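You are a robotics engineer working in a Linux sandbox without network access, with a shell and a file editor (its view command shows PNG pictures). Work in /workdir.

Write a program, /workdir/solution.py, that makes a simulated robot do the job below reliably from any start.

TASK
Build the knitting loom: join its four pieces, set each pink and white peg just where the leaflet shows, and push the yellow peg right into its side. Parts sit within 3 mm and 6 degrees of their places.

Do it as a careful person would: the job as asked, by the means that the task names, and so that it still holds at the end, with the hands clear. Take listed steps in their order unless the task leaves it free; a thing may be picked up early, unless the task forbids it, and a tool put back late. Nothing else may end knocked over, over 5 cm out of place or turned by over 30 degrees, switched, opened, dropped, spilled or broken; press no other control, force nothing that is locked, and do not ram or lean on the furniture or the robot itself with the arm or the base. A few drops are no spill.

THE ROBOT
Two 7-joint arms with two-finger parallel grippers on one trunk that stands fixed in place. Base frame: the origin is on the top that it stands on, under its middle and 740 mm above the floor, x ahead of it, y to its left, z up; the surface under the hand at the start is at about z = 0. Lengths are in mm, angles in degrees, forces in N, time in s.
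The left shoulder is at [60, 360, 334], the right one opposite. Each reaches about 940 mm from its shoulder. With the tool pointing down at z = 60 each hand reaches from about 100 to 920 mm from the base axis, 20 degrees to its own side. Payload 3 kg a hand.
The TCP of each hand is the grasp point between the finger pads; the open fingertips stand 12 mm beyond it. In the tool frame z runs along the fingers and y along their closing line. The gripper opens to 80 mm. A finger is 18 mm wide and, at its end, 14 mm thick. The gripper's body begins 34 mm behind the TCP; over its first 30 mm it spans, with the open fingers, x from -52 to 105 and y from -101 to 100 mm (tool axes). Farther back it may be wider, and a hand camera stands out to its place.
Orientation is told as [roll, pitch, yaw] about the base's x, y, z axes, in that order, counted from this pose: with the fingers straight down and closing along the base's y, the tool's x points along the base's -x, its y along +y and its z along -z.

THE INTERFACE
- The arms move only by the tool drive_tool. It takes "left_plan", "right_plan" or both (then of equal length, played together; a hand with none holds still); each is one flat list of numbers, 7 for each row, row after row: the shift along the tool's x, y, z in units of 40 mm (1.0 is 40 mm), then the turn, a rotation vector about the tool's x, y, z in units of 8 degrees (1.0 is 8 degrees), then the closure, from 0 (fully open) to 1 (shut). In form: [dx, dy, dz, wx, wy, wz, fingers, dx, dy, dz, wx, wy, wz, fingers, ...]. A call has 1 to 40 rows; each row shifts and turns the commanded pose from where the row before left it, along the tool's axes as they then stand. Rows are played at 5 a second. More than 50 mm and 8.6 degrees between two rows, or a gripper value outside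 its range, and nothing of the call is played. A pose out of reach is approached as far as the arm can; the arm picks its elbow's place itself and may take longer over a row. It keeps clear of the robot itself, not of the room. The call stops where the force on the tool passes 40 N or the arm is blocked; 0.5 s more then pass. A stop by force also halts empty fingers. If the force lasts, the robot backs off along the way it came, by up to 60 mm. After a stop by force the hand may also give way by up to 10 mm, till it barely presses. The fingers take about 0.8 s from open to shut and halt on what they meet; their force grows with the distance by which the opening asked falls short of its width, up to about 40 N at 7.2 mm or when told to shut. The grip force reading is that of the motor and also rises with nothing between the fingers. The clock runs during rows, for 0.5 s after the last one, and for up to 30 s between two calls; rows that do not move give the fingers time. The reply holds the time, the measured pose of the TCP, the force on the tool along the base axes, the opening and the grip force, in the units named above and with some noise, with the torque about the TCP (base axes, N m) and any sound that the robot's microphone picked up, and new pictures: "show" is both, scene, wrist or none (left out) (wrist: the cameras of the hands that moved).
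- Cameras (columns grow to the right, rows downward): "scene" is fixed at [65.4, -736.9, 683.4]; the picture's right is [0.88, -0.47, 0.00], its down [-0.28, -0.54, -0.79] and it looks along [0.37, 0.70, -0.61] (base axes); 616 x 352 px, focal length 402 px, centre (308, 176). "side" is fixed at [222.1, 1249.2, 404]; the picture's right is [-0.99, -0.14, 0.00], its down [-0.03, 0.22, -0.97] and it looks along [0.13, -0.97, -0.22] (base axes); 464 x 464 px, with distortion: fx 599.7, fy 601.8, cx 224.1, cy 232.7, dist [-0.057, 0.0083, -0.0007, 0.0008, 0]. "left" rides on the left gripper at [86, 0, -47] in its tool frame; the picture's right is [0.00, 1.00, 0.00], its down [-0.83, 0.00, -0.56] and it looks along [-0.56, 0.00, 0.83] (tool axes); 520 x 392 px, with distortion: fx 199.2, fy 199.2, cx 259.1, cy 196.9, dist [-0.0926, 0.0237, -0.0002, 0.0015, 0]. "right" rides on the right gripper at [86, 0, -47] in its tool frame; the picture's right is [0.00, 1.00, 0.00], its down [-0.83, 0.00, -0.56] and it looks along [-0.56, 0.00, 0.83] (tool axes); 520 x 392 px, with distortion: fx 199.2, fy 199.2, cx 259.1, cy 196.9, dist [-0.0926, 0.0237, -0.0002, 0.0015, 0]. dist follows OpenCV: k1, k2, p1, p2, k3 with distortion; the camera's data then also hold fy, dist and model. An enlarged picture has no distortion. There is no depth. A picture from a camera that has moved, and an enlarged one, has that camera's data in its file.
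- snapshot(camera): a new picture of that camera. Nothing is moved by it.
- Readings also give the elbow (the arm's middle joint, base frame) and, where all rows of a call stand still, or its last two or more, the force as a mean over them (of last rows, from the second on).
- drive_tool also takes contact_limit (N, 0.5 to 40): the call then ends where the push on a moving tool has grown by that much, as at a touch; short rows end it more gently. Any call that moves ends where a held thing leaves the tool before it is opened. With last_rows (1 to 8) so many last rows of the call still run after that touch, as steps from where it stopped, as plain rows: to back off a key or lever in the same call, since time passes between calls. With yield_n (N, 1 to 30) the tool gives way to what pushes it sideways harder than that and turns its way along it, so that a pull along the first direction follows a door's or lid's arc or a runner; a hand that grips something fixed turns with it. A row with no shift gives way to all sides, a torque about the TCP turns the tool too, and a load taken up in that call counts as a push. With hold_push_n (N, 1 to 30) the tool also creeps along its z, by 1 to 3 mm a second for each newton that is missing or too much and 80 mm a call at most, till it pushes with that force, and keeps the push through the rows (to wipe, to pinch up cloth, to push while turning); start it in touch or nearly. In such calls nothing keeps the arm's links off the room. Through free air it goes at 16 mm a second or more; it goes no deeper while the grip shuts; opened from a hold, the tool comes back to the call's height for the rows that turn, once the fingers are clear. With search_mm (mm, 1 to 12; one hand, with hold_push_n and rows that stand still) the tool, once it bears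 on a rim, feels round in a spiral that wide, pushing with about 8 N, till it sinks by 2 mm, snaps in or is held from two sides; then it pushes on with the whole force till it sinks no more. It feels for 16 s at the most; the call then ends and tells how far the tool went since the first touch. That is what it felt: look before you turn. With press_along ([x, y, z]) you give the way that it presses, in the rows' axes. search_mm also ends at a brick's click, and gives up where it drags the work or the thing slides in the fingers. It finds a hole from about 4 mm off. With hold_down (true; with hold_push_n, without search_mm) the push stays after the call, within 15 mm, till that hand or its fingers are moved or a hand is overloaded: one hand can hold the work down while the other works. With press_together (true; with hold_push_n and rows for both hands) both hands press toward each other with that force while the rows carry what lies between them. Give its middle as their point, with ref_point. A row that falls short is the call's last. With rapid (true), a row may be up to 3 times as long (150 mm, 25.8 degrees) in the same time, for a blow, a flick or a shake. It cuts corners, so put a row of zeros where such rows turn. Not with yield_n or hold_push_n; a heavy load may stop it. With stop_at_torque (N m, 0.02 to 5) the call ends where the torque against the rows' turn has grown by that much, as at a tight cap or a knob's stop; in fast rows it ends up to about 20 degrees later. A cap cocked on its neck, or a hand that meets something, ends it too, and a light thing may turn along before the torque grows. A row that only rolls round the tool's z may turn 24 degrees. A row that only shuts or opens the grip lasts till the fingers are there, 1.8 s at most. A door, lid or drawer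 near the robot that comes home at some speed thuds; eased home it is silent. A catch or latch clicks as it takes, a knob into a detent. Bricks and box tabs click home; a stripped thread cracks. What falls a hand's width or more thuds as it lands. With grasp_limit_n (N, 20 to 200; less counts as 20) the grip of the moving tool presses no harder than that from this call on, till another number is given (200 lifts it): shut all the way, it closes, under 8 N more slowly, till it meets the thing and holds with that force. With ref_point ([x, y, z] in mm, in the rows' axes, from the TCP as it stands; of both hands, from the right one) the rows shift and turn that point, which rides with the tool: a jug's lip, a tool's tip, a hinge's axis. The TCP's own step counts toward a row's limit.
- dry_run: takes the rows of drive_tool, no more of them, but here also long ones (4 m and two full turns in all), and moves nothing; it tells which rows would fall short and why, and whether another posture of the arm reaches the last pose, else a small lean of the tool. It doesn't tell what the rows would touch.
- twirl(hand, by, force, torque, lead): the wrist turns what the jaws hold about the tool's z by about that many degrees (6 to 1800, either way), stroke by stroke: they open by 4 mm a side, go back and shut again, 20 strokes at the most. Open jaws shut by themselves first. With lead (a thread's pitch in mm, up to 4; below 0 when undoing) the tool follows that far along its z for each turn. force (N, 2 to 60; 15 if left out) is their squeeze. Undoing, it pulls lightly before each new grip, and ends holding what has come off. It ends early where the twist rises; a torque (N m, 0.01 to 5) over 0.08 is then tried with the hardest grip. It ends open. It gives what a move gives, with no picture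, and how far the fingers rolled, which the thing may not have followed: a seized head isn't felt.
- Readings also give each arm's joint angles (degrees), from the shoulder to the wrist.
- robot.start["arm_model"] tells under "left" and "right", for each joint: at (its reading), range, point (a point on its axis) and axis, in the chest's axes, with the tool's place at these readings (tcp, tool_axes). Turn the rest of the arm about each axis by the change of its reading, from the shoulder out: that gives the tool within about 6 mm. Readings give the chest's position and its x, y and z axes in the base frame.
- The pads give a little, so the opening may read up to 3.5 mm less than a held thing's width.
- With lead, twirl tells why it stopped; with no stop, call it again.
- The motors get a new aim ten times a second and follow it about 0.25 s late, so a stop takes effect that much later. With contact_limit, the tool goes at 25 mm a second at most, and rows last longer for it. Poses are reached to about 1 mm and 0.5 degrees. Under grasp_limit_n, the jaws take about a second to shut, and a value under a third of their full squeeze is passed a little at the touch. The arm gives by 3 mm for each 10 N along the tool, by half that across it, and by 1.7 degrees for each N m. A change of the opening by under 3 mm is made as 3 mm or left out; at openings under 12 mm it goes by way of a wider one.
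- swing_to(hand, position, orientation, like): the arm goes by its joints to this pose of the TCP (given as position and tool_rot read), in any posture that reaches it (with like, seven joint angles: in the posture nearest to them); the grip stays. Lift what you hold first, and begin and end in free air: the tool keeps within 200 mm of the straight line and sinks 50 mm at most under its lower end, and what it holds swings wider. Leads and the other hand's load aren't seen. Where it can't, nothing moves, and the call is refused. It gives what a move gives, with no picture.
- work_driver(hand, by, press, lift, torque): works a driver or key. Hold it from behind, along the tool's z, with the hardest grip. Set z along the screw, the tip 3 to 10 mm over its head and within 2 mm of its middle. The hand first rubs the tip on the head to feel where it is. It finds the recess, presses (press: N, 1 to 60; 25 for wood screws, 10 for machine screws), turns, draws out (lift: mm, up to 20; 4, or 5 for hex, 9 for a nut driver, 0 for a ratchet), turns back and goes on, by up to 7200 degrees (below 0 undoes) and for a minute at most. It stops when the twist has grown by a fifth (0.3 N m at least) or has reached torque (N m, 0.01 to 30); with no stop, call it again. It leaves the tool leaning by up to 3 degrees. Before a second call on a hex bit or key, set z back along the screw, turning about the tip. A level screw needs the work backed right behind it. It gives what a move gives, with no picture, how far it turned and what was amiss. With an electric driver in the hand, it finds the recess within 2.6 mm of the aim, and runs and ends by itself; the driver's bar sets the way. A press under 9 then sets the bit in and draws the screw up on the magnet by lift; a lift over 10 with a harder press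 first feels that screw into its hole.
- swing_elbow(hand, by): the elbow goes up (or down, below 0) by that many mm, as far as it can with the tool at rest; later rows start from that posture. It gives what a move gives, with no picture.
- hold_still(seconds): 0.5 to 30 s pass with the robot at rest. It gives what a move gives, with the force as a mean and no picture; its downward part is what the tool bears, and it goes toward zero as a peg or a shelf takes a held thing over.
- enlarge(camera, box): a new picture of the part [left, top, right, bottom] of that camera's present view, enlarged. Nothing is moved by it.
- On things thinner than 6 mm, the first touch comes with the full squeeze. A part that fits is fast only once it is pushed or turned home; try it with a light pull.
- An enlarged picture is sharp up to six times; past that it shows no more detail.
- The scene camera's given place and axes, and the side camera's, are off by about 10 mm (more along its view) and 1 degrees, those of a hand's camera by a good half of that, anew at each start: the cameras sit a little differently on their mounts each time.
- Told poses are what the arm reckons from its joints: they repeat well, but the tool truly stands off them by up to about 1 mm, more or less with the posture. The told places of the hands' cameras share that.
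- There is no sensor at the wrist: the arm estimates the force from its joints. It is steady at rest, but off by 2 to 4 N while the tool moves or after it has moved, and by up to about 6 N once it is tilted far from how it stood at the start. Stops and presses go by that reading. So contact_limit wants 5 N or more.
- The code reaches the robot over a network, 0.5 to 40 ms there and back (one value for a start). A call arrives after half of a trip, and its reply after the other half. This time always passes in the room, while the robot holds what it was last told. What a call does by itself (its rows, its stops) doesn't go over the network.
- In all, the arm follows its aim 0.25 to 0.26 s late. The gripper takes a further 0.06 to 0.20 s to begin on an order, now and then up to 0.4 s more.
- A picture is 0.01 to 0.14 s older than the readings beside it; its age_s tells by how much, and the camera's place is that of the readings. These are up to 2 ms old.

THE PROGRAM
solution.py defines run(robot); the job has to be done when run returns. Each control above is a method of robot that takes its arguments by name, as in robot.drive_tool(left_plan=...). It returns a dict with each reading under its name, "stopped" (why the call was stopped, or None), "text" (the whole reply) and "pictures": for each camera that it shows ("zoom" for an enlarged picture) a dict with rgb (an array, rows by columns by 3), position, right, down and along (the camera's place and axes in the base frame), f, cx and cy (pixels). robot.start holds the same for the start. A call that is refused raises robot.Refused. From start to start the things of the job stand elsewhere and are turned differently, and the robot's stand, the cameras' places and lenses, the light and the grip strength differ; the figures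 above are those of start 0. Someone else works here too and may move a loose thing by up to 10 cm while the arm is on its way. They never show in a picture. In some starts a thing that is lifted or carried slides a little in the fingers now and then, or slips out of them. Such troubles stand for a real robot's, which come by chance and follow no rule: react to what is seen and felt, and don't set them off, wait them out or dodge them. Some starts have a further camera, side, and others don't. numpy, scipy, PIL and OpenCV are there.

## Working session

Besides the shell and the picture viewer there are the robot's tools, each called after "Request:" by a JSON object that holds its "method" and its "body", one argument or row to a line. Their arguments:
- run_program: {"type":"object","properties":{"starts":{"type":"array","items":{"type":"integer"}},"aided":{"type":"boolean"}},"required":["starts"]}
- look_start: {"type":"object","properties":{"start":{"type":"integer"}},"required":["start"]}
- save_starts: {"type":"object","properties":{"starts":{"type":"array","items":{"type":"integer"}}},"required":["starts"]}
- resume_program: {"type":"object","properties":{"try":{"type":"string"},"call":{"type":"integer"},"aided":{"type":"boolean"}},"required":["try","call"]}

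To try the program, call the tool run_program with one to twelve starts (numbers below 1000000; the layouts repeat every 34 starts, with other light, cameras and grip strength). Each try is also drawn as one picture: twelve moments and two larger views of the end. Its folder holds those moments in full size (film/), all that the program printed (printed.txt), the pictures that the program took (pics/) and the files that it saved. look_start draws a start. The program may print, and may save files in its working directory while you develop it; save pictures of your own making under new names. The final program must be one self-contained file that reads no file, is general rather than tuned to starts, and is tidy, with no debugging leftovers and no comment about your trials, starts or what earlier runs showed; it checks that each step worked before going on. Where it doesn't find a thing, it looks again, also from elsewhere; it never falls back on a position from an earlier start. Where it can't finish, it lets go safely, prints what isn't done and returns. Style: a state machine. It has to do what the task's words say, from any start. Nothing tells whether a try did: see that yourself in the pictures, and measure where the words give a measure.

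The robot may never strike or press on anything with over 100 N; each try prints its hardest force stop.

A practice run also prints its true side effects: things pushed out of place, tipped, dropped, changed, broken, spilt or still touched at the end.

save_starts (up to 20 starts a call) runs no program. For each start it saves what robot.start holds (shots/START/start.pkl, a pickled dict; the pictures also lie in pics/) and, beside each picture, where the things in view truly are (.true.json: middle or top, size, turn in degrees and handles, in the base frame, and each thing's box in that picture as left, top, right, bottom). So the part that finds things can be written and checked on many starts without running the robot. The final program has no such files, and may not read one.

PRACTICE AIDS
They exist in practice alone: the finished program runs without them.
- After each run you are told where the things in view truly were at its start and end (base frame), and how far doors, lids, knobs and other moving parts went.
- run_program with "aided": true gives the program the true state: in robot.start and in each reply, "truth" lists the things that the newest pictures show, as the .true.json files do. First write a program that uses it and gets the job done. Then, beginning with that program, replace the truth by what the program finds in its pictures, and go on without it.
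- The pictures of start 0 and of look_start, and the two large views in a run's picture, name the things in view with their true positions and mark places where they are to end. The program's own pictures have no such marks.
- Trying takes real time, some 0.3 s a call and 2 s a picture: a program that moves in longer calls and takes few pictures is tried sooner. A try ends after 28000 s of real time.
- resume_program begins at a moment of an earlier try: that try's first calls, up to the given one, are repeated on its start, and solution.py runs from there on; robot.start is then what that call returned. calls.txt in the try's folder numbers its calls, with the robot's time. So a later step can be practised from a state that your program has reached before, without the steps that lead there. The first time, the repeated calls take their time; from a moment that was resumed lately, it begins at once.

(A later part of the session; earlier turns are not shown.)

```bash
cd /workdir && cat src/30_finding.py src/40_arms.py
```

```text
# ---------------------------------------------------------------- finding things

ON_TABLE = (6, 6, 0.7, 0.4, 0.4, 8)
WORK_AREA = ((10, 690), (-1020, 640))
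STOCK = {(BAR, "purple"): 1, (BAR, "teal"): 1, (BEND, "teal"): 2, (RACK, "wood"): 2,
         (PEG, "pink"): 7, (PEG, "white"): 7, (PEG, "yellow"): 1}


class Plan:
    """Pictures laid over one another on level planes.  Maps are indexed [y, x]."""

    def __init__(self, views, area, cell=2.0):
        self.views = views
        self.cell = cell
        self.origin = np.array(area, float)[:, 0]
        self.size = tuple(int(span / cell) for span in np.ptp(area, axis=1))

    def lay(self, view, image, z):
        plane = [[self.cell, 0, self.origin[0]], [0, self.cell, self.origin[1]], [0, 0, z], [0, 0, 1]]
        return cv2.warpPerspective(image, view.matrix @ plane, self.size, flags=cv2.WARP_INVERSE_MAP | cv2.INTER_LINEAR)

    def evidence(self, colour, heights):
        """How much of a colour the pictures show at these heights over each cell."""
        shown, weight = (sum(self.lay(view, image(view), z) for view in self.views for z in heights)
                         for image in (lambda view: view.likeness(colour) * view.clear, lambda view: view.clear))
        return shown / np.maximum(weight, 0.6 * len(heights))

    def places(self, rows, columns):
        return self.origin + self.cell * np.c_[columns, rows]

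    def spot(self, evidence, outline, yaws, least, count, band=(3, 8)):
        """Poses at which an outline is filled with evidence and a band round it isn't, the best first."""
        half = math.ceil((np.linalg.norm(outline, axis=1).max() + band[1]) / self.cell)
        scores = []
        for yaw in yaws:
            inside = np.zeros((2 * half + 1,) * 2, np.uint8)
            corners = np.array(outline) @ frame(yaw=yaw)[:2, :2].T / self.cell + half
            cv2.fillPoly(inside, [np.int32(np.round(corners * 16))], 1, shift=4)
            away = cv2.distanceTransform(1 - inside, cv2.DIST_L2, 5) * self.cell
            ring = (away >= band[0]) & (away <= band[1])
            kernel = np.float32(inside / inside.sum() - ring / ring.sum())
            scores.append(cv2.filter2D(evidence, -1, kernel, borderType=cv2.BORDER_CONSTANT))
        best, places = np.max(scores, 0), []
        while len(places) < count and best.max() > least:
            row, column = map(int, np.unravel_index(best.argmax(), best.shape))
            yaw = yaws[np.argmax([score[row, column] for score in scores])]
            places.append(frame(*self.places(row, column)[0], 0, yaw))
            cv2.circle(best, (column, row), max(4, half // 3), 0, -1)
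        return places


def fit_each(thing, views, reach, others=()):
    """Fits a thing in each of the views that show enough of it."""
    fits = [fit_shape(thing.shape, [thing.colour], thing.pose, [view], (6, 6, 3, 0.8, 0.8, 5), reach, others)
            for view in views]
    return [fit for fit in fits if sum(match.sought for match in fit.matches) > 80]


def confirm_flat(guess, views, others=()):
    """The piece or rack that lies near a guessed one, and how well it fits."""
    fit = fit_shape(guess.shape, [guess.colour], guess.pose, views, ON_TABLE, 14, others)
    thing = replace(guess, pose=levelled(fit.pose))
    return thing, np.mean([fit.quality for fit in fit_each(thing, views, 14, others)] or [0])


def find_flats(plan, former=()):
    """The pieces and the racks.  The places of former things are tried besides those that the colours suggest."""
    candidates = [confirm_flat(thing, plan.views, neighbours(thing, former))
                  for thing in former if thing.shape in (BAR, BEND, RACK)]
    for (shape, colour), count in STOCK.items():
        if shape is not PEG:
            yaws = np.arange(0, 360 if shape is BEND else 180, 7.5)
            evidence = plan.evidence(colour, [shape.height * 0.7])
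            candidates += [confirm_flat(Thing(shape, colour, place @ frame(*-shape.middle[:2])), plan.views)
                           for place in plan.spot(evidence, shape.outline - shape.middle[:2], yaws, 0.4, count + 3)]
    found = []
    for thing, quality in sorted(candidates, key=lambda candidate: -candidate[1]):
        face = carry(thing.pose, np.c_[thing.shape.face, np.zeros(len(thing.shape.face))])
        if (quality > 0.55 and len(of_kind(found, thing.shape, thing.colour)) < STOCK[thing.shape, thing.colour]
                and all(other.shape.covers(carry(inv(other.pose), face)).mean() < 0.2 for other in found)):
            found.append(thing)
    return found


def neighbours(thing, things):
    """The things that are near enough to hide a part of a thing."""
    span = np.ptp(thing.shape.box[:2], axis=1).max() / 2
    return [other for other in things if other is not thing
            and norm(other.place[:2] - thing.place[:2]) < span + (80 if other.shape is PEG else 140)]


def of_kind(things, shape, colour):
    return [thing for thing in things if thing.shape is shape and thing.colour == colour]


def lying_pose(place, cradled=False):
    """A peg that lies with its middle at this place and its head toward the place's x."""
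    height, slope = (15.7, 0) if cradled else (6.5, 2.3)
    return place @ frame(z=height, pitch=90 - slope) @ frame(z=-PEG_LENGTH / 2)


def covered(place, things):
    """Whether a rack or a piece lies at this place."""
    return any(thing.shape in (RACK, BAR, BEND) and thing.shape.covers(carry(inv(thing.pose), place[:3, 3]))
               for thing in things)


def overlap(peg, other):
    return other.shape is PEG and np.linalg.norm(peg.balls()[:, None, :3] - other.balls()[:, :3], axis=2).min() < 7


def peg_colouring(views, colour, pose, others):
    """How much of its colour is seen along a peg, to its left and to its right: a row for each point in sight."""
    axis = carry(pose, np.outer([20, 28, 35, 41, 45, 48, 50], [0, 0, 1]))
    rows = []
    for view in views:
        across = np.cross(pose[:3, 2], axis[-1] - view.eye)
        points = axis[in_sight(view, axis, others)][:, None] + np.outer([0, -11, 11], across / norm(across))
        rows.append(view.sample(view.likeness(colour), view.project(points)))
    return np.vstack(rows)


def peg_score(fit, shades):
    """From 0 to 1: how well a peg's edges fit, and how clearly its colour stands out on both sides."""
    return (fit.quality + shades[:, 0].mean() - shades[:, 1:].mean(0).max()) / 2 if len(shades) > 2 else 0.0


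def peg_guesses(plan, colour, things):
    """Poses at which a peg of this colour may lie or stand, each with its uncertainty."""
    guesses = []
    for cradled in (False, True) if colour == "yellow" else (False,):
        evidence = plan.evidence(colour, [lying_pose(np.eye(4), cradled)[2, 3]])
        guesses += [(lying_pose(place @ frame(yaw=turn) @ frame(-3), cradled), 6)
                    for place in plan.spot(evidence, rectangle(46, 8), np.arange(0, 180, 10), 0.3, 8)
                    if not covered(place, things) for turn in (0, 180)]
    if colour == "yellow":
        return guesses + [(bar.pose @ SIDE_HOLE @ frame(z=-PEG_TIP), 3) for bar in of_kind(things, BAR, "purple")]
    standing = plan.spot(plan.evidence(colour, [34, 42, 49]), arc(3.5, 0, 330, 12), [0], 0.16, 18, (6, 11))
    return (guesses + [(place, 6) for place in standing if not covered(place, things)]
            + [(host.pose @ seat, 3) for host in things if host.shape is not PEG for seat in host.shape.peg_seats])


def find_pegs(plan, colour, things):
    """The pegs of one colour, standing or lying, that aren't among the things; the likeliest first."""
    candidates = []
    for guess, reach in peg_guesses(plan, colour, things):
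        near = neighbours(Thing(PEG, colour, guess), things)
        fit = fit_shape(PEG, [colour], guess, plan.views, ON_TABLE, reach, near)
        shades = peg_colouring(plan.views, colour, fit.pose, near)
        candidates.append((peg_score(fit, shades), reach, Thing(PEG, colour, fit.pose), len(shades), near))
    found = []
    for score, _, peg, shown, near in sorted(candidates, key=lambda candidate: candidate[1] / 40 - candidate[0]):
        if (score > 0.56 and not any(overlap(peg, other) for other in near + found)
                and len(peg_colouring(plan.views, colour, peg.pose, near + found)) > 0.45 * shown):
            found.append(peg)
    return found[:STOCK[PEG, colour]]


def on_cradle(peg):
    """Whether the yellow peg is neither on the table nor in the purple bar."""
    return peg.place[2] > 13.5


def cradle_under(peg):
    return Thing(CRADLE, "wood", frame(*carry(peg.pose, [0, 0, 29])[:2], 0, heading(peg.pose[:3, 2])))


def side_hole_contrast(view, bar_pose):
    """How much the place of the side hole differs from the wall beside it; near 0 on the plain side."""
    patch = np.mgrid[-7:7.1:0.5, -7:7.1:0.5, :1].reshape(3, -1).T

    def roughness(along):
        light = view.sample(view.tints[..., 2], view.project(carry(bar_pose @ frame(along) @ SIDE_HOLE, patch)))
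        light = cv2.GaussianBlur(light.reshape(29, 29), (0, 0), 1.5).ravel()
        shading = np.c_[patch[:, :2], patch[:, 0] ** 2, np.ones(len(patch))]
        return np.std(light - shading @ np.linalg.lstsq(shading, light, rcond=None)[0])

    return roughness(0) - min(roughness(-19), roughness(19))


class Clutter:
    """Whatever else stands on the table, carved out of the space in which the pictures don't show the table."""
    CELL = 6.0
    LEAFLET_SLOPE = math.tan(math.radians(61))

    def __init__(self, views, things):
        plan = Plan(views, ((-60, 900), (-1200, 900)), self.CELL)
        bare, known = [], []
        for view in views:
            bare.append(cv2.erode(np.float32(view.likeness("table") > 0.5) * view.clear, np.ones((3, 3))))
            mask = np.zeros(view.clear.shape, np.uint8)
            for thing in things:
                view.fill(mask, thing.bounds, 1)
            known.append(cv2.dilate(mask, np.ones((13, 13))))

        def count(masks, z):
            return sum(plan.lay(view, np.float32(mask), z) for view, mask in zip(views, masks))

        free = count(bare, 0) > 0.3
        self.outline = self._table_outline(plan, free)
        self.wall = self._far_edge()
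        cells = plan.places(*np.indices(free.shape).reshape(2, -1))
        on_table = (outside(cells, self.outline) < -self.CELL).reshape(free.shape)
        unexplained = count([view.clear * (1 - mask) for view, mask in zip(views, known)], 0) > 0.5
        solid = cv2.morphologyEx(np.uint8(on_table & unexplained & ~free), cv2.MORPH_OPEN, np.ones((2, 2)))
        heights, rising = np.zeros(free.shape), solid > 0
        for z in range(15, 301, 15):
            heights[rising] = z
            rising &= count(bare, z) < 0.3
        self._slope_leaflets(solid, heights, (cells @ self.wall[:2] - self.wall[2]).reshape(free.shape))
        self.balls = self._stack(plan, heights)

    @staticmethod
    def _table_outline(plan, free):
        _, labels, stats, _ = cv2.connectedComponentsWithStats(cv2.morphologyEx(np.uint8(free), cv2.MORPH_OPEN,
                                                                                np.ones((3, 3))))
        cells = plan.places(*np.nonzero(labels == 1 + stats[1:, cv2.CC_STAT_AREA].argmax()))
        return cv2.approxPolyDP(cv2.convexHull(np.float32(cells)), 6, True)[:, 0]

    def _far_edge(self):
        """The wall behind the table, as its normal and its distance from the origin."""
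        normals = (np.roll(self.outline, -1, 0) - self.outline)[:, ::-1] * [1, -1]
        longest = np.argmax(normals[:, 0] * (normals[:, 0] > 2 * np.abs(normals[:, 1])))
        normal = normals[longest] / norm(normals[longest])
        return np.r_[normal, self.outline[longest] @ normal]

    def _slope_leaflets(self, solid, heights, depth):
        """A wide thing that reaches back to the wall is a leaflet, and leans back."""
        count, labels = cv2.connectedComponents(cv2.morphologyEx(solid, cv2.MORPH_CLOSE, np.ones((3, 3))))
        for label in range(1, count):
            part = labels == label
            if part.sum() * self.CELL ** 2 > 40000 and depth[part].max() > -60:
                heights[part] = np.minimum(self.LEAFLET_SLOPE * (depth[part] - depth[part].min() + self.CELL), 265)

    def _stack(self, plan, heights):
        lowest_near = cv2.erode(heights, np.ones((3, 3)))
        rows, columns = np.nonzero(heights)
        balls = [(*place, z, self.CELL / 2) for place, row, column in zip(plan.places(rows, columns), rows, columns)
                 for z in np.arange(heights[row, column], lowest_near[row, column] - 1, -14)]
        return np.array(balls).reshape(-1, 4)


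# ---------------------------------------------------------------- calibrating the cameras

PAD_CORNERS = np.array([(8.8, 9.7, 10.1), (11.85, 7.73, -6.2), (-6.3, 7.43, -6.47)])


def pad_contour(width):
    """The edges of the black finger pads, in the tool's frame."""
    tip, near, far = PAD_CORNERS + [0, width / 2, 0]
    inward = np.array([0, -5, 0])
    edges = [(tip + inward, tip), (tip, near), (near, far), (far, far + inward)]
    points = np.vstack([np.linspace(a, b, 10)[1:-1] for a, b in edges])
    tangents = np.repeat([(b - a) / norm(b - a) for a, b in edges], 8, axis=0)
    outward = np.repeat([(0, 0, 1), (0, 1, 0), (0, 1, 0), (-1, 0, 0)], 8, axis=0)
    both = [np.vstack([part, part * [1, -1, 1]]) for part in (points, tangents, outward)]
    return Contour(*both, np.full(64, Contour.SKYLINE))


def match_pads(view, reach):
    contour = pad_contour(view.width)
    contour = contour.select(view.contains(view.project(carry(view.tool, contour.points)), 8))
    return match_edges(view, contour, view.tool, ["black"], reach)


def learn_table_colour(camera, views):
    grid = np.c_[np.mgrid[150:450:10, -700:400:10].reshape(2, -1).T, np.zeros(3300)]
    tints = [view.sample(view.tints, pixels[view.contains(pixels)]) for view in views for pixels in [view.project(grid)]]
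    camera.table = np.median(np.vstack(tints), axis=0)


def find_pads(camera, views):
    """Tries out shifts of the camera on its mount until the pads are where they belong."""
    shifts = np.mgrid[-15:15.1:1.5, -15:15.1:1.5, -35:35.1:2.5].reshape(3, -1).T
    scores = np.zeros(len(shifts))
    for view in views:
        contour = pad_contour(view.width)
        for sign in (1, -1):
            points = carry(view.tool, (contour.points - 1.5 * sign * contour.outward)[::2])
            points = points[view.contains(view.project(points, view.told))]
            if len(points):
                pixels = view.project(points - (shifts @ view.told[:3, :3].T)[:, None], view.told)
                scores += sign * view.sample(view.likeness("black"), pixels).sum(1)
    camera.error = frame(*shifts[scores.argmax()])


def adjust(cameras, pads, sightings):
    """Finds the cameras' errors and the things' places that agree best with all the matched edges."""
    def settle(values):
        for camera, six in zip(cameras, values[:6 * len(cameras)].reshape(-1, 6)):
            camera.error = twist(six)
        for (thing, _), (x, y, yaw) in zip(sightings, values[6 * len(cameras):].reshape(-1, 3)):
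            thing.pose = frame(x, y, 0, yaw)

    def weighed(match, pose, spread):
        return match.misses(pose) / (match.view.scale(pose[:3, 3]) * spread * math.sqrt(len(match.points) / 4 + 1))

    def misses(values):
        settle(values)
        return np.concatenate([values[:6 * len(cameras)] / slack]
                              + [weighed(match, match.view.tool, 0.15) for match in pads]
                              + [weighed(match, thing.pose, 0.7) for thing, fits in sightings
                                 for fit in fits for match in fit.matches])

    tilt = 0.6 if sightings else 0.02
    slack = np.tile([6, 6, 15, tilt, tilt, 0.6], len(cameras))
    start = [untwist(camera.error) for camera in cameras]
    start += [[*thing.pose[:2, 3], yaw_of(thing.pose)] for thing, _ in sightings]
    settle(least_squares(misses, np.concatenate(start), loss="soft_l1", f_scale=0.5, max_nfev=15).x)


def calibrate_on_fingers(views):
    cameras = list({id(view.camera): view.camera for view in views}.values())
    for camera in cameras:
        own = [view for view in views if view.camera is camera]
        learn_table_colour(camera, own)
        find_pads(camera, own)
    for reach in (8, 5, 2.5):
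        adjust(cameras, [match_pads(view, reach) for view in views], [])


def calibrate_on_things(views, things):
    cameras = list({id(view.camera): view.camera for view in views}.values())
    pads = [match_pads(view, 2.5) for view in views]
    for reach in (14, 4):
        adjust(cameras, pads, [(thing, fit_each(thing, views, reach)) for thing in things])
# ---------------------------------------------------------------- moving the arms

class Trouble(Exception):
    """A step did not go as it should."""


class Rig:
    """The robot's controls, its latest readings and its two arms."""

    def __init__(self, robot):
        self.robot = robot
        self.readings = dict(robot.start)
        self.arms = [Arm(self, "right", -1), Arm(self, "left", 1)]

    def call(self, control, **arguments):
        try:
            reply = getattr(self.robot, control)(**arguments)
        except self.robot.Refused as refusal:
            raise Trouble(f"{control} was refused: {refusal}") from None
        if control != "dry_run":
            self.readings.update(reply)
        return reply


class Arm:
    """One arm with its hand and camera.

    A stance is a tool pose told from the arm's base: bearing, radius, height, yaw from the bearing, pitch, roll.
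    The drift takes a pose as the latest picture has it to the same pose as the arm's readings have it.
    """
    SHOULDER_HEIGHT = 334.0
    PARKING, FAR_PARKING = -45, -100
    TILES = ([30, 0, 270, 181], [250, 0, 490, 181], [30, 160, 270, 341], [250, 160, 490, 341])

    def __init__(self, rig, name, side):
        self.rig = rig
        self.name = name
        self.side = side
        self.base = np.add(rig.readings["arm_model"][name]["point"][0], rig.readings["chest position"]) * [1, 1, 0]
        self.lens = {key: rig.readings["pictures"][name].get(key) for key in ("f", "cx", "cy", "dist")}
        self.camera = Camera()
        self.closure = 0.0
        self.drift = np.eye(4)
        self.parked = None

    def reading(self, name):
        return np.array(self.rig.readings[f"{self.name}_{name}"], float)

    @property
    def pose(self):
        roll, pitch, yaw = self.reading("tool_rot")
        return frame(*self.reading("position"), yaw, pitch, roll) @ FINGERS_DOWN

    @property
    def width(self):
        return float(self.reading("gripper_width"))

    @property
    def force(self):
        return self.reading("wrist_force")

    @property
    def other(self):
        return next(arm for arm in self.rig.arms if arm is not self)

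    def stance(self, pose):
        offset = pose[:3, 3] - self.base
        turn = (pose @ FINGERS_DOWN)[:3, :3]
        yaw = wrap(yaw_of(turn) - heading(offset) + 45 * self.side) - 45 * self.side
        return np.array([heading(offset), norm(offset[:2]), offset[2], yaw,
                         -math.degrees(math.asin(turn[2, 0])), heading(turn[2, :0:-1])])

    def pose_at(self, stance):
        bearing, radius, z, yaw, pitch, roll = stance
        place = carry(frame(*self.base, bearing), [radius, 0, z])
        return frame(*place, bearing + yaw, pitch, roll) @ FINGERS_DOWN

    def spare_reach(self, pose):
        """How far the pose is from the limits of the elbow, in mm, and of the wrist's roll, in degrees."""
        bearing, _, _, yaw, _, _ = self.stance(pose)
        seen = frame(yaw=-bearing) @ shifted(pose, -self.base - [0, 0, self.SHOULDER_HEIGHT])
        outward = np.array([-seen[2, 2], 0, seen[0, 2]])
        span = norm(seen[:3, 3] - 207 * seen[:3, 2] - 88 * outward / norm(outward))
        return min(span - 216, 700 - span, 105 - self.side * yaw, 195 + self.side * yaw)

    def balls(self, with_hand):
        """Balls that cover the base and the upper arm, and perhaps the rest of the arm."""
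        joints = [self.base, self.base + [0, 0, self.SHOULDER_HEIGHT], self.reading("elbow")]
        if with_hand:
            joints += list(carry(self.pose, [[0, 0, -260], [0, 0, -60]]))
        return np.array([[*(self.base - [85, 0, 0]), 108]]
                        + [[*point, 85] for a, b in zip(joints, joints[1:]) for point in np.linspace(a, b, 7)])

    def rows(self, poses, step=40.0, turn=8.0):
        """Rows along straight lines from the present pose through the poses; None stands for a row of rest."""
        here, rows = self.pose, []
        for pose in poses:
            six = np.zeros(6) if pose is None else untwist(inv(here) @ pose)
            count = max(1, math.ceil(norm(six[:3]) / step), math.ceil(norm(six[3:]) / turn))
            shift, spin = six[:3] / count, six[3:] / count
            for _ in range(count):
                rows.append([*(shift / 40), *(spin / 8), self.closure])
                shift = shift @ twist([0, 0, 0, *spin])[:3, :3]
            here = here if pose is None else pose
        return rows

    def play(self, rows, **options):
        """Plays rows; tells why they were stopped, or None."""
        self.parked = None
        for first in range(0, len(rows), 40):
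            plan = {f"{self.name}_plan": [float(value) for row in rows[first:first + 40] for value in row]}
            stopped = self.rig.call("drive_tool", **plan, **options)["stopped"]
            if stopped:
                return stopped
        return None

    def try_move(self, *poses, step=40.0, turn=8.0, **options):
        return self.play(self.rows(poses, step, turn), **options)

    def move(self, *poses, **options):
        """Moves through the poses and makes sure that the hand arrives."""
        stopped = self.try_move(*poses, **options)
        miss = untwist(inv(self.pose) @ next(pose for pose in poses[::-1] if pose is not None))
        if stopped or norm(miss[:3]) > 8 or norm(miss[3:]) > 4:
            raise Trouble(f"the {self.name} hand did not arrive: {stopped or 'out of reach'}")

    def can_follow(self, poses):
        """Whether the robot says that the hand can go through these poses from where it is."""
        poses = [pose for pose in poses if pose is not None]
        rows = self.rows([poses[k] for k in np.unique(np.linspace(0, len(poses) - 1, 40).round().astype(int))],
                         math.inf, math.inf)
        if np.linalg.norm(np.array(rows)[:, 3:6], axis=1).sum() * 8 > 715:
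            return False
        reply = self.rig.call("dry_run", **{f"{self.name}_plan": [float(value) for row in rows for value in row]})
        return not any("fall short" in key for key in reply)

    def grip(self, width, **options):
        self.closure = 1 - width / OPEN
        self.try_move(None, **options)

    def perch(self, bearing):
        """Swings the camera high over the table, into a relaxed posture; the bearing counts toward the middle."""
        yaw = -self.side * bearing
        tool = self.pose_at([yaw, 320, 470, 0, 25, 0]) @ frame(*-MOUNT[:3, 3])
        stopped = self.rig.call("swing_to", hand=self.name, position=tool[:3, 3].tolist(), orientation=[0, 25, yaw],
                                like=[bearing, 0, 0, 110, 0, 100, 0])["stopped"]
        if stopped:
            raise Trouble(f"the {self.name} arm was stopped: {stopped}")
        self.parked = bearing if bearing in (self.PARKING, self.FAR_PARKING) else None

    def picture(self, box):
        reply = self.rig.call("enlarge", camera=self.name, box=[float(edge) for edge in box])
        view = View(reply["pictures"]["zoom"], self.camera, self.width,
                    np.vstack([self.balls(False), self.other.balls(True)]))
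        self.drift = self.pose @ inv(view.tool)
        return view

    def tiles(self):
        return [self.picture(box) for box in self.TILES]

    def look(self, points):
        """An enlarged picture that shows these points as far as the camera does."""
        seen = carry(inv(self.pose @ MOUNT @ self.camera.error), points)
        rays = np.clip(seen[:, :2] / np.maximum(seen[:, 2:], 10), -1.5, 1.5)
        squares = (rays ** 2).sum(1, keepdims=True)
        k1, k2 = (0, 0) if self.lens["dist"] is None else self.lens["dist"][:2]
        pixels = [self.lens["cx"], self.lens["cy"]] + self.lens["f"] * rays * (1 + k1 * squares + k2 * squares ** 2)
        size = np.array([520.0, 392.0])
        low, high = np.clip(pixels.min(0) - 6, 0, size), np.clip(pixels.max(0) + 6, 0, size)
        half = size / 2 * np.clip(((high - low) / size).max(), 1 / 6, 0.95)
        middle = np.clip((low + high) / 2, half, size - half)
        return self.picture(np.r_[middle - half, middle + half])
```

```bash
cd /workdir && cat src/50_world.py src/55_loom.py src/60_planning.py
```

```text
# ---------------------------------------------------------------- keeping clear

WRIST_BOX = ((-55, 55), (-55, 55), (-300, -150))
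TRUNK_BALLS = np.array([[0, 0, z, 52] for z in (0, 25, 50)] + [[45, y, 95, 30] for y in (-12, 12)]
                       + [[30 - z / 5, 0, z, 45] for z in range(100, 701, 30)], float)
COLUMN_BALLS = np.array([[-85, 0, 0, 108], [60, 0, 334, 98]] + [[0, 0, z, 98] for z in range(0, 361, 30)], float)
FLOOR = np.mgrid[60:640:15, -930:660:15].reshape(2, -1).T.astype(float)


def lowest_points(pose, boxes):
    boxes = np.asarray(boxes, float)
    return carry(pose, boxes.mean(2))[:, 2] - np.ptp(boxes, axis=2) @ np.abs(pose[2, :3]) / 2


class Room:
    """The obstacles at one moment, and the questions that a plan asks about them."""
    CELL = 4.0
    CORNER = np.array([-200.0, -1200.0])

    def __init__(self, clutter, things, arms):
        self.wall, self.table = clutter.wall, clutter.outline
        self.large = np.vstack([TRUNK_BALLS] + [COLUMN_BALLS + [*arm.base, 0] for arm in arms])
        self.small = np.vstack([clutter.balls] + [thing.balls() for thing in things])
        self.tree = cKDTree(self.small[:, :3])

    def gap(self, pose, boxes, limit):
        """The least distance, up to the limit, from boxes at this pose to an obstacle."""
        boxes = np.asarray(boxes, float)
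        middles, sizes = carry(pose, boxes.mean(2)), np.ptp(boxes, axis=2)
        spans = np.linalg.norm(sizes, axis=1) / 2 + limit + 8
        near = set().union(*self.tree.query_ball_point(middles, spans, return_sorted=False))
        balls = np.vstack([self.large, self.small[list(near)]])
        to_balls = box_distance(carry(inv(pose), balls[:, :3]), boxes) - balls[:, 3:]
        to_wall = self.wall[2] - middles[:, :2] @ self.wall[:2] - sizes @ np.abs(self.wall[:2] @ pose[:2, :3]) / 2
        return min(limit, to_balls.min(), to_wall.min() - 10)

    def hand_gap(self, pose, width, limit):
        boxes = hand_boxes(width) + [WRIST_BOX]
        lowest = lowest_points(pose, boxes)
        return -1.0 if lowest[:6].min() < 0.5 or lowest[6:].min() < 6 else self.gap(pose, boxes, limit)

    def sight_gap(self, point, eye):
        """How closely the line of sight to a point passes an obstacle."""
        line = point + np.outer(np.arange(20, 90, 6), (eye - point) / norm(eye - point))
        distances, nearest = self.tree.query(line)
        return (distances - self.small[nearest, 3]).min()

    def free_space(self, places, above=-1.0):
        """For places on the table, the distance to its edge or to an obstacle that rises above a height."""
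        free = np.zeros((550, 275), np.uint8)
        cv2.fillPoly(free, [np.int32((self.table - self.CORNER) / self.CELL)], 1)
        if above > 0:
            free[:, :int((self.wall[2] - self.CORNER[0]) / self.CELL)] = 1
        balls = np.vstack([self.large, self.small])
        balls = balls[balls[:, 2] + balls[:, 3] > above]
        for column, row, radius in np.unique(np.int32(np.round(np.c_[balls[:, :2] - self.CORNER, balls[:, 3]]
                                                               / self.CELL)), axis=0).tolist():
            cv2.circle(free, (column, row), radius, 0, -1)
        cells = np.clip(np.int32(np.round((places - self.CORNER) / self.CELL)), 0, np.array(free.shape[::-1]) - 1)
        return cv2.distanceTransform(free, cv2.DIST_L2, 5)[cells[..., 1], cells[..., 0]] * self.CELL

    def route(self, arm, start, goal, width, load=None):
        """Poses that lead up, round the arm's base and down to the goal; None if there is no clear way.

        A load is a shape and its pose in the hand.  Everything passes above the height of a peg.
        """
        def hang(pose):
            lowest = lowest_points(pose, hand_boxes(width)).min()
            return pose[2, 3] - (min(lowest, carry(pose @ load[1], load[0].bounds)[:, 2].min()) if load else lowest)

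        def clear(pose):
            return (self.hand_gap(pose, width, 16) >= 16
                    and (load is None or self.gap(pose @ load[1], [load[0].box], 12) >= 12))

        first, last = arm.stance(start), arm.stance(goal)
        least = max(hang(start), hang(goal))
        for height, radius in itertools.product((least + 85, least + 160, 300), (None, 420, 340)):
            high = [np.r_[stance[:2], max(stance[2], height), stance[3:]] for stance in (first, last)]
            corners = high if radius is None else [high[0], *(np.r_[s[0], radius, s[2:]] for s in high), high[1]]
            way = [arm.pose_at(corners[0])]
            for a, b in zip(corners, corners[1:]):
                span = np.abs(b - a) * [math.radians(max(a[1], b[1])) / 110, 1 / 110, 1 / 110, 1 / 24, 1 / 24, 1 / 24]
                count = math.ceil(max(span.max(), abs(b[0] - a[0] + b[3] - a[3]) / 24, 1e-3))
                way += [arm.pose_at(stance) for stance in np.linspace(a, b, count + 1)[1:]]
            if all(arm.spare_reach(pose) > -3 for pose in way[1:]) and all(clear(pose) for pose in way[1:-1]):
                return [way[0], None, *way[1:], None, goal]
        return None
# ---------------------------------------------------------------- the loom

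# The loom's frame is in its middle, on the table, with the purple bar at -y and its side hole facing -y.
# As on the leaflet, the pegs alternate all the way round, with a white one in the middle of the purple bar.
PIECES = {"purple bar": frame(y=-50), "right bend": frame(57.5), "left bend": frame(-57.5, yaw=180),
          "teal bar": frame(y=50)}
BENDS = {"right bend": -1, "left bend": 1}
HOLES = ([("purple bar", k) for k in range(3)] + [("right bend", k) for k in range(4)]
         + [("teal bar", k) for k in (2, 1, 0)] + [("left bend", k) for k in range(4)])
PEG_SEATS = {f"{('pink', 'white')[number % 2]} peg {number // 2 + 1}": hole for number, hole in enumerate(HOLES)}
YELLOW = "yellow peg"
KINDS = {"purple bar": (BAR, "purple"), "right bend": (BEND, "teal"), "left bend": (BEND, "teal"),
         "teal bar": (BAR, "teal"), **{seat: (PEG, seat.split()[0]) for seat in [*PEG_SEATS, YELLOW]}}
STEPS = [["purple bar"], list(BENDS), ["teal bar"], *([seat for seat in PEG_SEATS if seat.startswith(colour)]
                                                      for colour in ("pink", "white")), [YELLOW]]
SEATED = 2.5
NEARLY_SEATED = 9.0


def open_socket(bend, seat):
    """The middle of the socket of a seated bend that takes the teal bar."""
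    return carry(bend.pose, [5, -50 * BENDS[seat], 0])


@dataclass
class Berth:
    """A place for a thing.  The thing goes in along its own -z, by `depth`, at the mouths given in its frame."""
    seat: str
    hosts: list
    offset: np.ndarray
    depth: float = 0.0
    mouths: tuple = ((0, 0, 0),)

    @property
    def pose(self):
        if len(self.hosts) == 2:
            right, left = map(open_socket, self.hosts, BENDS)
            span = right - left
            slope = math.degrees(math.asin(span[2] / norm(span)))
            return frame(*(right + left) / 2, heading(span), -slope) @ self.offset
        return self.hosts[0].pose @ self.offset if self.hosts else self.offset

    def turned(self, turn):
        return replace(self, offset=self.offset @ turn)


class Loom:
    """The site and the things that sit in their seats so far."""

    def __init__(self, site=None):
        self.site = site
        self.parts = {}

    @property
    def pieces(self):
        return [self.parts[seat] for seat in PIECES if seat in self.parts]

    def berth(self, seat):
        """The berth of a seat, or None while the pieces that form it are missing."""
        if seat == "purple bar":
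            return Berth(seat, [], self.site @ PIECES[seat])
        needs = list(BENDS) if seat == "teal bar" else [PEG_SEATS[seat][0] if seat in PEG_SEATS else "purple bar"]
        if any(piece not in self.parts for piece in needs):
            return None
        hosts = [self.parts[piece] for piece in needs]
        if seat == "teal bar":
            return Berth(seat, hosts, np.eye(4), HEIGHT, ((62, 0, 0), (-62, 0, 0)))
        if seat in BENDS:
            return Berth(seat, hosts, inv(PIECES["purple bar"]) @ PIECES[seat], HEIGHT, ((5, 50 * BENDS[seat], 0),))
        if seat == YELLOW:
            return Berth(seat, hosts, SIDE_HOLE @ frame(z=-PEG_TIP), PEG_TIP)
        return Berth(seat, hosts, hosts[0].shape.peg_seats[PEG_SEATS[seat][1]], PEG_TIP)

    def misfit(self, seat, thing):
        """How far, in mm, a thing is from its seat."""
        berth = self.berth(seat)
        if thing.shape is PEG:
            axis = np.outer([PEG_TIP, 35], [0, 0, 1])
            misses = carry(inv(berth.pose) @ thing.pose, axis) - axis
            return max(misses[:, 2].max(), np.linalg.norm(misses, axis=1).max() / 1.5)
        return min(np.linalg.norm(thing.bounds - carry(berth.pose @ turn, thing.shape.bounds), axis=1).max()
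                   for turn in symmetries(thing))

    def engaged(self, berth, thing):
        """Whether a thing has entered a berth, however far."""
        return bool(berth.hosts) and self.misfit(berth.seat, thing) < NEARLY_SEATED

    def open_seats(self, thing):
        return [seat for seat, kind in KINDS.items() if kind == (thing.shape, thing.colour) and seat not in self.parts]

    def take(self, seat, thing):
        """Records a thing as seated; the teal bar's frame is turned to agree with the loom's."""
        if seat == "teal bar" and thing.pose[:3, 0] @ self.berth(seat).pose[:3, 0] < 0:
            thing.pose = thing.pose @ frame(yaw=180)
        self.parts[seat] = thing

    def settle(self):
        """Lets the site and the seated pegs follow the pieces."""
        if self.parts:
            self.site = levelled(self.parts["purple bar"].pose) @ inv(PIECES["purple bar"])
        for seat in set(self.parts) - set(PIECES):
            self.parts[seat].pose = self.berth(seat).pose

    def square_up(self):
        """Once the ring is closed its pieces can only lie as drawn: puts them so, about their common middle."""
        if len(self.pieces) == len(PIECES):
            places = np.array([piece.pose[:3, 3] for piece in self.pieces])
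            drawn = np.array([offset[:3, 3] for offset in PIECES.values()])
            yaw = heading([(drawn * places).sum(), np.cross(drawn, places)[:, 2].sum()])
            for seat, offset in PIECES.items():
                self.parts[seat].pose = frame(*places.mean(0)[:2], 0, yaw) @ offset
            self.settle()

    @classmethod
    def recognised(cls, things, purple):
        """The loom formed by a purple bar and whatever else sits at or near its seat."""
        loom = cls()
        loom.parts["purple bar"] = purple
        for seat in list(KINDS)[1:]:
            for thing in of_kind(things, *KINDS[seat]) if loom.berth(seat) else []:
                if seat not in loom.parts and loom.misfit(seat, thing) < NEARLY_SEATED:
                    loom.take(seat, thing)
        loom.settle()
        return loom

    @classmethod
    def finished(cls, site):
        """How the loom would stand at a site."""
        loom = cls(site)
        for seat, kind in KINDS.items():
            loom.parts[seat] = Thing(*kind, loom.berth(seat).pose)
        return loom


def symmetries(thing):
    """The turns that leave a thing looking the same."""
    if thing.shape is PEG and thing.upright:
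        return [frame(yaw=yaw) for yaw in range(0, 360, 15)]
    return [frame(), frame(yaw=180)] if (thing.shape, thing.colour) == (BAR, "teal") else [frame()]
# ---------------------------------------------------------------- planning

@dataclass(eq=False)
class Grasp:
    """The tool's pose in a thing's frame; `joints` are the dovetail seats that its camera sees well.

    With a skew the fingers come down turned about the vertical, and swing the thing square as they shut.
    """
    pose: np.ndarray
    opening: float
    cost: float
    joints: tuple = ()
    skew: float = 0.0

    def on(self, pose):
        """The tool's pose for taking a thing that has this pose."""
        tool = pose @ self.pose
        return shifted(frame(yaw=self.skew) @ shifted(tool, -tool[:3, 3]), tool[:3, 3])


def tip_depth(lean):
    """How far the lowest edge of a leaning fingertip is below the TCP."""
    return 12 * math.cos(math.radians(lean)) + 9 * abs(math.sin(math.radians(lean)))


def roomy(shape, grasps):
    """Those grasps with which the hand's body stays clear of the thing that it holds."""
    return [grasp for grasp in grasps
            if box_distance(carry(inv(grasp.pose), shape.balls[:, :3]), BODY_BOXES).min() > 3]


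def with_skews(shape, grasps):
    """The grasps, followed by skewed forms of those that are near the thing's middle."""
    return grasps + [Grasp(grasp.pose, grasp.opening + 0.65 * abs(skew), grasp.cost + 2 + abs(skew) / 15, (), skew)
                     for grasp in grasps if norm(grasp.pose[:3, 3] - shape.middle) < 21 for skew in (-45, -28, 28, 45)]


LEANS = {0: 0.0, 15: 1.2, -15: 2.0, 30: 2.5, -28: 4.0, 40: 4.0, 47: 5.0}
BAR_GRASPS = with_skews(BAR, roomy(BAR, [
    Grasp(tool_frame(x, 0, 2.5 + tip_depth(lean), yaw, lean), 46, cost + abs(x) / 25,
          ("teal bar",) * (lean in (0, 15) and -20 < x * math.cos(math.radians(yaw)) <= 0))
    for lean, cost in LEANS.items() for x in (0, -19, 19, -45, 45) for yaw in (0, 180)]))
BEND_GRASPS = roomy(BEND, [
    Grasp(frame(yaw=side * along) @ tool_frame(49.5, 0, 2.5 + tip_depth(lean), -side * 90, lean), 46,
          cost + abs(along - 30) / 60, (seat,) * (lean in (0, 15) and 15 <= along <= 60))
    for lean, cost in LEANS.items() for seat, side in BENDS.items() for along in range(-75, 76, 15)])
UPRIGHT_GRASPS = [Grasp(tool_frame(0, 0, 34, 0, lean), 24, cost) for lean, cost in {**LEANS, 55: 6.0}.items()]
LYING_GRASPS = with_skews(PEG, [
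    Grasp(inv(lying_pose(frame())) @ tool_frame(x, 0, 1.5 + tip_depth(lean), yaw, lean), 22, cost)
    for lean, cost in {0: 0.0, 15: 0.3, -15: 0.6, 30: 0.6, 48: 1.0}.items()
    for x in (0, 10 if lean == 48 else 5) for yaw in (0, 180)])
CRADLE_GRASPS = [Grasp(frame(z=28, pitch=-90) @ tool_frame(0, 0, 6.9, yaw), 26, 0.0) for yaw in (0, 180)]


def grasps_for(thing):
    if thing.shape is not PEG:
        return BAR_GRASPS if thing.shape is BAR else BEND_GRASPS
    if thing.upright:
        return UPRIGHT_GRASPS
    return CRADLE_GRASPS if thing.colour == "yellow" else LYING_GRASPS


def suits(grasp, berth):
    """Whether a thing can be put into a berth with this grasp, the camera being high enough to see a hole."""
    if berth.depth == HEIGHT:
        return berth.seat in grasp.joints
    tool = berth.pose @ grasp.pose
    return not grasp.skew and tool[2, 2] < -0.55 and (not berth.hosts or tool[2, 0] > -0.35)


@dataclass(eq=False)
class Task:
    """A thing goes from its origin, which is its pose turned by one of its symmetries, into a berth."""
    thing: Thing
    origin: np.ndarray
    berth: Berth
    arm: Arm
    grasp: Grasp
    cost: float

    @property
    def pick(self):
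        return self.grasp.on(self.origin)

    @property
    def over_pick(self):
        return raised(self.pick, 72)

    def over_berth(self, held):
        """The tool's pose from which the berth is looked at first."""
        tool = self.berth.pose @ frame(z=self.berth.depth + 9) @ inv(held)
        return raised(tool, 40 if self.berth.seat == YELLOW else 0)


def rate(room, arm, tool, opening, sight):
    """The cost of having the hand at a pose, where it has to see a point; infinite if it can't be there."""
    spare = min(arm.spare_reach(tool), arm.spare_reach(raised(tool, max(0.0, 125 - tool[2, 3]))))
    gap = room.hand_gap(tool, opening, 14) if spare > 0 else 0
    if gap < 1.2:
        return math.inf
    return (5 * ramp(gap, 8, 1) ** 2 + 0.5 * ramp(gap, 14, 4) + 2 * ramp(spare, 25, 0)
            + abs(arm.stance(tool)[3] + 30 * arm.side) / 400
            + ramp(room.sight_gap(sight, carry(raised(tool, 25), MOUNT[:3, 3])), 8, 1))


def cheapest(costs, room, pose):
    """Of some arms and grasps, each with a cost, the best for a thing at this pose: the whole cost and the pair."""
    best = math.inf, None
    for (arm, grasp), own in sorted(costs.items(), key=lambda item: item[1]):
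        if own < best[0] - 0.7:
            total = own + rate(room, arm, pose @ grasp.pose, grasp.opening, raised(pose, 22)[:3, 3])
            best = (total, (arm, grasp)) if total < best[0] else best
    return best


def postures(thing):
    """The poses in which a thing may be put down on the table, with its middle over the origin."""
    if thing.shape is not PEG:
        return [frame(*-thing.shape.middle[:2])]
    return [frame()] * (thing.colour != "yellow") + [lying_pose(frame())] * (not thing.upright)


class Planner:
    """Chooses arms, grasps and places for the things as they stand now."""

    def __init__(self, arms, clutter, things):
        self.arms = arms
        self.clutter = clutter
        self.things = things

    def room(self, without=(), extra=()):
        """The room without some things; the yellow peg's cradle leaves space for the fingers."""
        cradled = any(thing.colour == "yellow" for thing in without)
        things = [thing for thing in self.things if thing not in without and not (cradled and thing.shape is CRADLE)]
        return Room(self.clutter, things + list(extra), self.arms)

    def holds(self, thing, room=None):
        """For each arm and grasp that can take the thing: the cost, and the thing's pose turned to suit it."""
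        room = room or self.room([thing])
        poses = [thing.pose @ turn for turn in symmetries(thing)] if thing.shape is PEG else [thing.pose]
        holds = {}
        for grasp, arm in itertools.product(grasps_for(thing), self.arms):
            if grasp.skew and any(cost < 5 and not other.skew for (_, other), (cost, _) in holds.items()):
                break
            costs = [rate(room, arm, grasp.on(pose), grasp.opening, raised(pose, 22)[:3, 3]) for pose in poses]
            swung = grasp.on(thing.pose) @ inv(grasp.pose)
            if min(costs) < math.inf and not (grasp.skew and room.gap(swung, [thing.shape.box], 5) < 5):
                holds[arm, grasp] = grasp.cost + min(costs), poses[np.argmin(costs)]
        return holds

    @staticmethod
    def settings(room, arm, grasp, berth):
        """The ways to put a thing into a berth with an arm and a grasp, as (cost, turned berth), the best first."""
        if not suits(grasp, berth):
            return []
        model = Thing(*KINDS.get(berth.seat, (PEG if berth.depth else BEND, "")), berth.pose)
        mouth = raised(berth.pose, 16)[:3, 3]
        ways = [(rate(room, arm, way.pose @ grasp.pose, grasp.opening, mouth), way)
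                for way in map(berth.turned, symmetries(model))]
        return sorted((way for way in ways if way[0] < math.inf), key=lambda way: way[0])

    def tasks(self, things, berths):
        """Ways to bring one of the things straight into one of the berths: two for each arm and grasp."""
        room, ways = self.room(things if len(things) == 1 else ()), {}
        for thing in things:
            for hold, (cost, origin) in self.holds(thing).items():
                if hold not in ways:
                    ways[hold] = sorted((way for berth in berths for way in self.settings(room, *hold, berth)[:2]),
                                        key=lambda way: way[0])
                yield from (Task(thing, origin, way, *hold, cost + more) for more, way in ways[hold][:2])

    def onward(self, thing, berths):
        """For the arms and grasps that can bring a thing to one of the berths, or stand it up, what that costs."""
        room = self.room([thing] + [other for other in self.things if {thing.shape, other.shape} <= {BAR, BEND}])
        costs = {}
        for arm, grasp in itertools.product(self.arms, grasps_for(thing)):
            ways = [cost for berth in berths for cost, _ in self.settings(room, arm, grasp, berth)[:1]]
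            if len(postures(thing)) > 1 and suits(grasp, Berth("", [], frame())):
                ways.append(4.0)
            if ways:
                costs[arm, grasp] = grasp.cost + min(ways)
        return costs

    def detours(self, thing, berths, model):
        """Ways to put a thing on a free spot, clear of the finished loom, from where it can go on to a berth."""
        room, holds = self.room([thing], model.pieces), self.holds(thing)
        for posture in postures(thing):
            first = {hold: cost for hold, (cost, _) in holds.items() if (posture @ hold[1].pose)[2, 2] < -0.55}
            second = self.onward(replace(thing, pose=posture), berths) if first else {}
            for spot, cost in self.free_spots(room, thing, first, second) if second else []:
                for yaw in range(0, 360, 30):
                    pose = frame(*spot, 0, yaw) @ posture
                    if room.gap(pose, [thing.shape.box], 15) >= 15 and not in_the_way(replace(thing, pose=pose), model):
                        (there, hold), (further, _) = cheapest(first, room, pose), cheapest(second, room, pose)
                        if there + further < math.inf:
                            yield Task(thing, holds[hold][1], Berth("", [], pose), *hold, cost + there + further)

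    @staticmethod
    def free_spots(room, thing, *legs):
        """A few roomy spots for a thing, each with a cost, that an arm of each leg of its way reaches with ease."""
        space = np.minimum(room.free_space(FLOOR), room.free_space(FLOOR, 40) - 30)
        strain = np.max([np.min([np.abs(np.linalg.norm(FLOOR - arm.base[:2], axis=1) - 500)
                                 for arm in {arm for arm, _ in leg}], axis=0) for leg in legs], axis=0)
        needed = 40 if thing.shape is PEG else 55
        costs = (3 * ramp(space, needed + 60, needed) + 3 * ramp(strain, 120, 300)
                 + np.linalg.norm(FLOOR - thing.place[:2], axis=1) / 600)
        costs[(space < needed) | (strain > 290)] = math.inf
        for _ in range(6):
            if costs.min() < math.inf:
                spot = FLOOR[costs.argmin()]
                yield spot, costs.min()
                costs[np.linalg.norm(FLOOR - spot, axis=1) < 80] = math.inf

    def sites(self):
        """Places for the loom that are roomy and in reach, each with a rough cost."""
        model = Loom.finished(frame())
        rim = np.vstack([piece.bounds[::3, :2] for piece in model.pieces] + [[(0, 65), (0, -65), (0, 0)]])
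        rim = np.vstack([rim, [(x, y) for x in (-5, 43) for y in (-90, -125)]])
        holes = np.array([model.parts[seat].pose[:2, 3] for seat in PEG_SEATS])
        yaws = range(0, 360, 15)
        spots = FLOOR[(np.abs(FLOOR[:, 1]) < 560) & (FLOOR[:, 0] > 130)]
        rims, holes = (np.array([spots[:, None] + points @ frame(yaw=yaw)[:2, :2].T for yaw in yaws])
                       for points in (rim, holes))
        pieces = [thing for thing in self.things if thing.shape in (BAR, BEND)]
        room = self.room(pieces)
        low, middle, high = (room.free_space(rims, above).min(2) for above in (-1, 40, 75))
        costs = 3 * ramp(low, 70, 20) ** 2 + 2 * ramp(middle, 110, 30) ** 2 + 4 * ramp(high, 140, 50) ** 2
        costs[(low < 20) | (high < 50)] = math.inf
        for piece in pieces:
            if piece.colour == "teal":
                costs += 1.5 * (cKDTree(piece.balls()[:, :2]).query(rims[:, :, :-4], distance_upper_bound=50)[0].min(2)
                                < SITE_MARGIN + 5)
        radii = {arm: np.linalg.norm(holes - arm.base[:2], axis=3) for arm in self.arms}
        strain = {arm: 8 * ramp(radii[arm].max(2), 745, 785) + 4 * ramp(radii[arm].min(2), 320, 200)
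                  for arm in self.arms}
        for arms in {frozenset(arm for arm, _ in self.holds(peg, self.room(pieces + [peg])))
                     for peg in self.things if peg.shape is PEG}:
            costs += np.min([strain[arm] for arm in arms], axis=0) if arms else 0
        for yaw, row in zip(yaws, costs):
            for _ in range(3):
                if row.min() < costs.min() + 6:
                    yield row.min(), frame(*spots[row.argmin()], 0, yaw)
                    row = np.where(np.linalg.norm(spots - spots[row.argmin()], axis=1) < 45, math.inf, row)

    def choose_site(self):
        """The site at which all the seats can be served with the least trouble."""
        parts = [thing for thing in self.things if thing.shape in (BAR, BEND) or thing.colour == "yellow"]
        holds = {thing: self.holds(thing) for thing in parts}
        bare = self.room([thing for thing in parts if thing.shape is not PEG])
        best = math.inf, None
        for cost, site in sorted(self.sites(), key=lambda item: item[0]):
            if cost >= best[0] - 2:
                break
            loom = Loom.finished(site)
            full = self.room([thing for thing in self.things if thing.shape not in (RACK, CRADLE)],
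                             [loom.parts[seat] for seat in PEG_SEATS])
            costs = {}
            for thing, seat in itertools.product(parts, [*PIECES, YELLOW]):
                if (thing.shape, thing.colour) == KINDS[seat]:
                    free = thing.colour == "teal" and in_the_way(thing, loom)
                    detour = 0 if free else 5 if seat == YELLOW else 1.5
                    costs[thing, seat] = min(
                        [grasp.cost + way[0] + min(detour, holds[thing].get((arm, grasp), [math.inf])[0])
                         for arm in self.arms for grasp in grasps_for(thing)
                         for way in self.settings(full if seat == YELLOW else bare, arm, grasp, loom.berth(seat))[:1]],
                        default=math.inf)
            bends = of_kind(parts, BEND, "teal")
            cost += sum(value for (_, seat), value in costs.items() if seat not in BENDS)
            cost += min(sum(costs[pair] for pair in zip(bends, seats)) for seats in itertools.permutations(BENDS))
            best = (cost, site) if cost < best[0] else best
        return best[1]


SITE_MARGIN = 32.0


def in_the_way(thing, loom):
    """Whether a loose thing lies where the pieces of this finished loom and the fingers that lay them will be."""
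    ring = np.vstack([piece.balls()[:, :2] for piece in loom.pieces])
    return cKDTree(ring).query(thing.balls()[:, :2])[0].min() < (SITE_MARGIN / 2 if thing.shape is PEG else SITE_MARGIN)


def vantages(room, arms, point, bearing):
    """Arms and tool poses, the best first, that show a point slantwise from about this bearing."""
    found = []
    for arm, aside, turn, lean, away in itertools.product(arms, (0, -20, 20, -38, 38), (0, -30, 30, -60, 60),
                                                          (0, 20), (165, 120)):
        eye = point + carry(frame(yaw=bearing + aside), [away, 0, 185])
        tool = tool_frame(*eye, bearing + aside + 180 + turn, lean) @ frame(*-MOUNT[:3, 3])
        x, y, depth = carry(inv(tool @ MOUNT), point)
        if (abs(x) < 0.8 * depth and -0.65 * depth < y < 0.2 * depth and arm.spare_reach(tool) > 10
                and room.hand_gap(tool, OPEN, 25) >= 25 and room.sight_gap(point, eye) > 5):
            found.append((2 * abs(aside) + abs(turn) + lean - away / 2, arm, tool))
    return sorted(found, key=lambda item: item[0])
```

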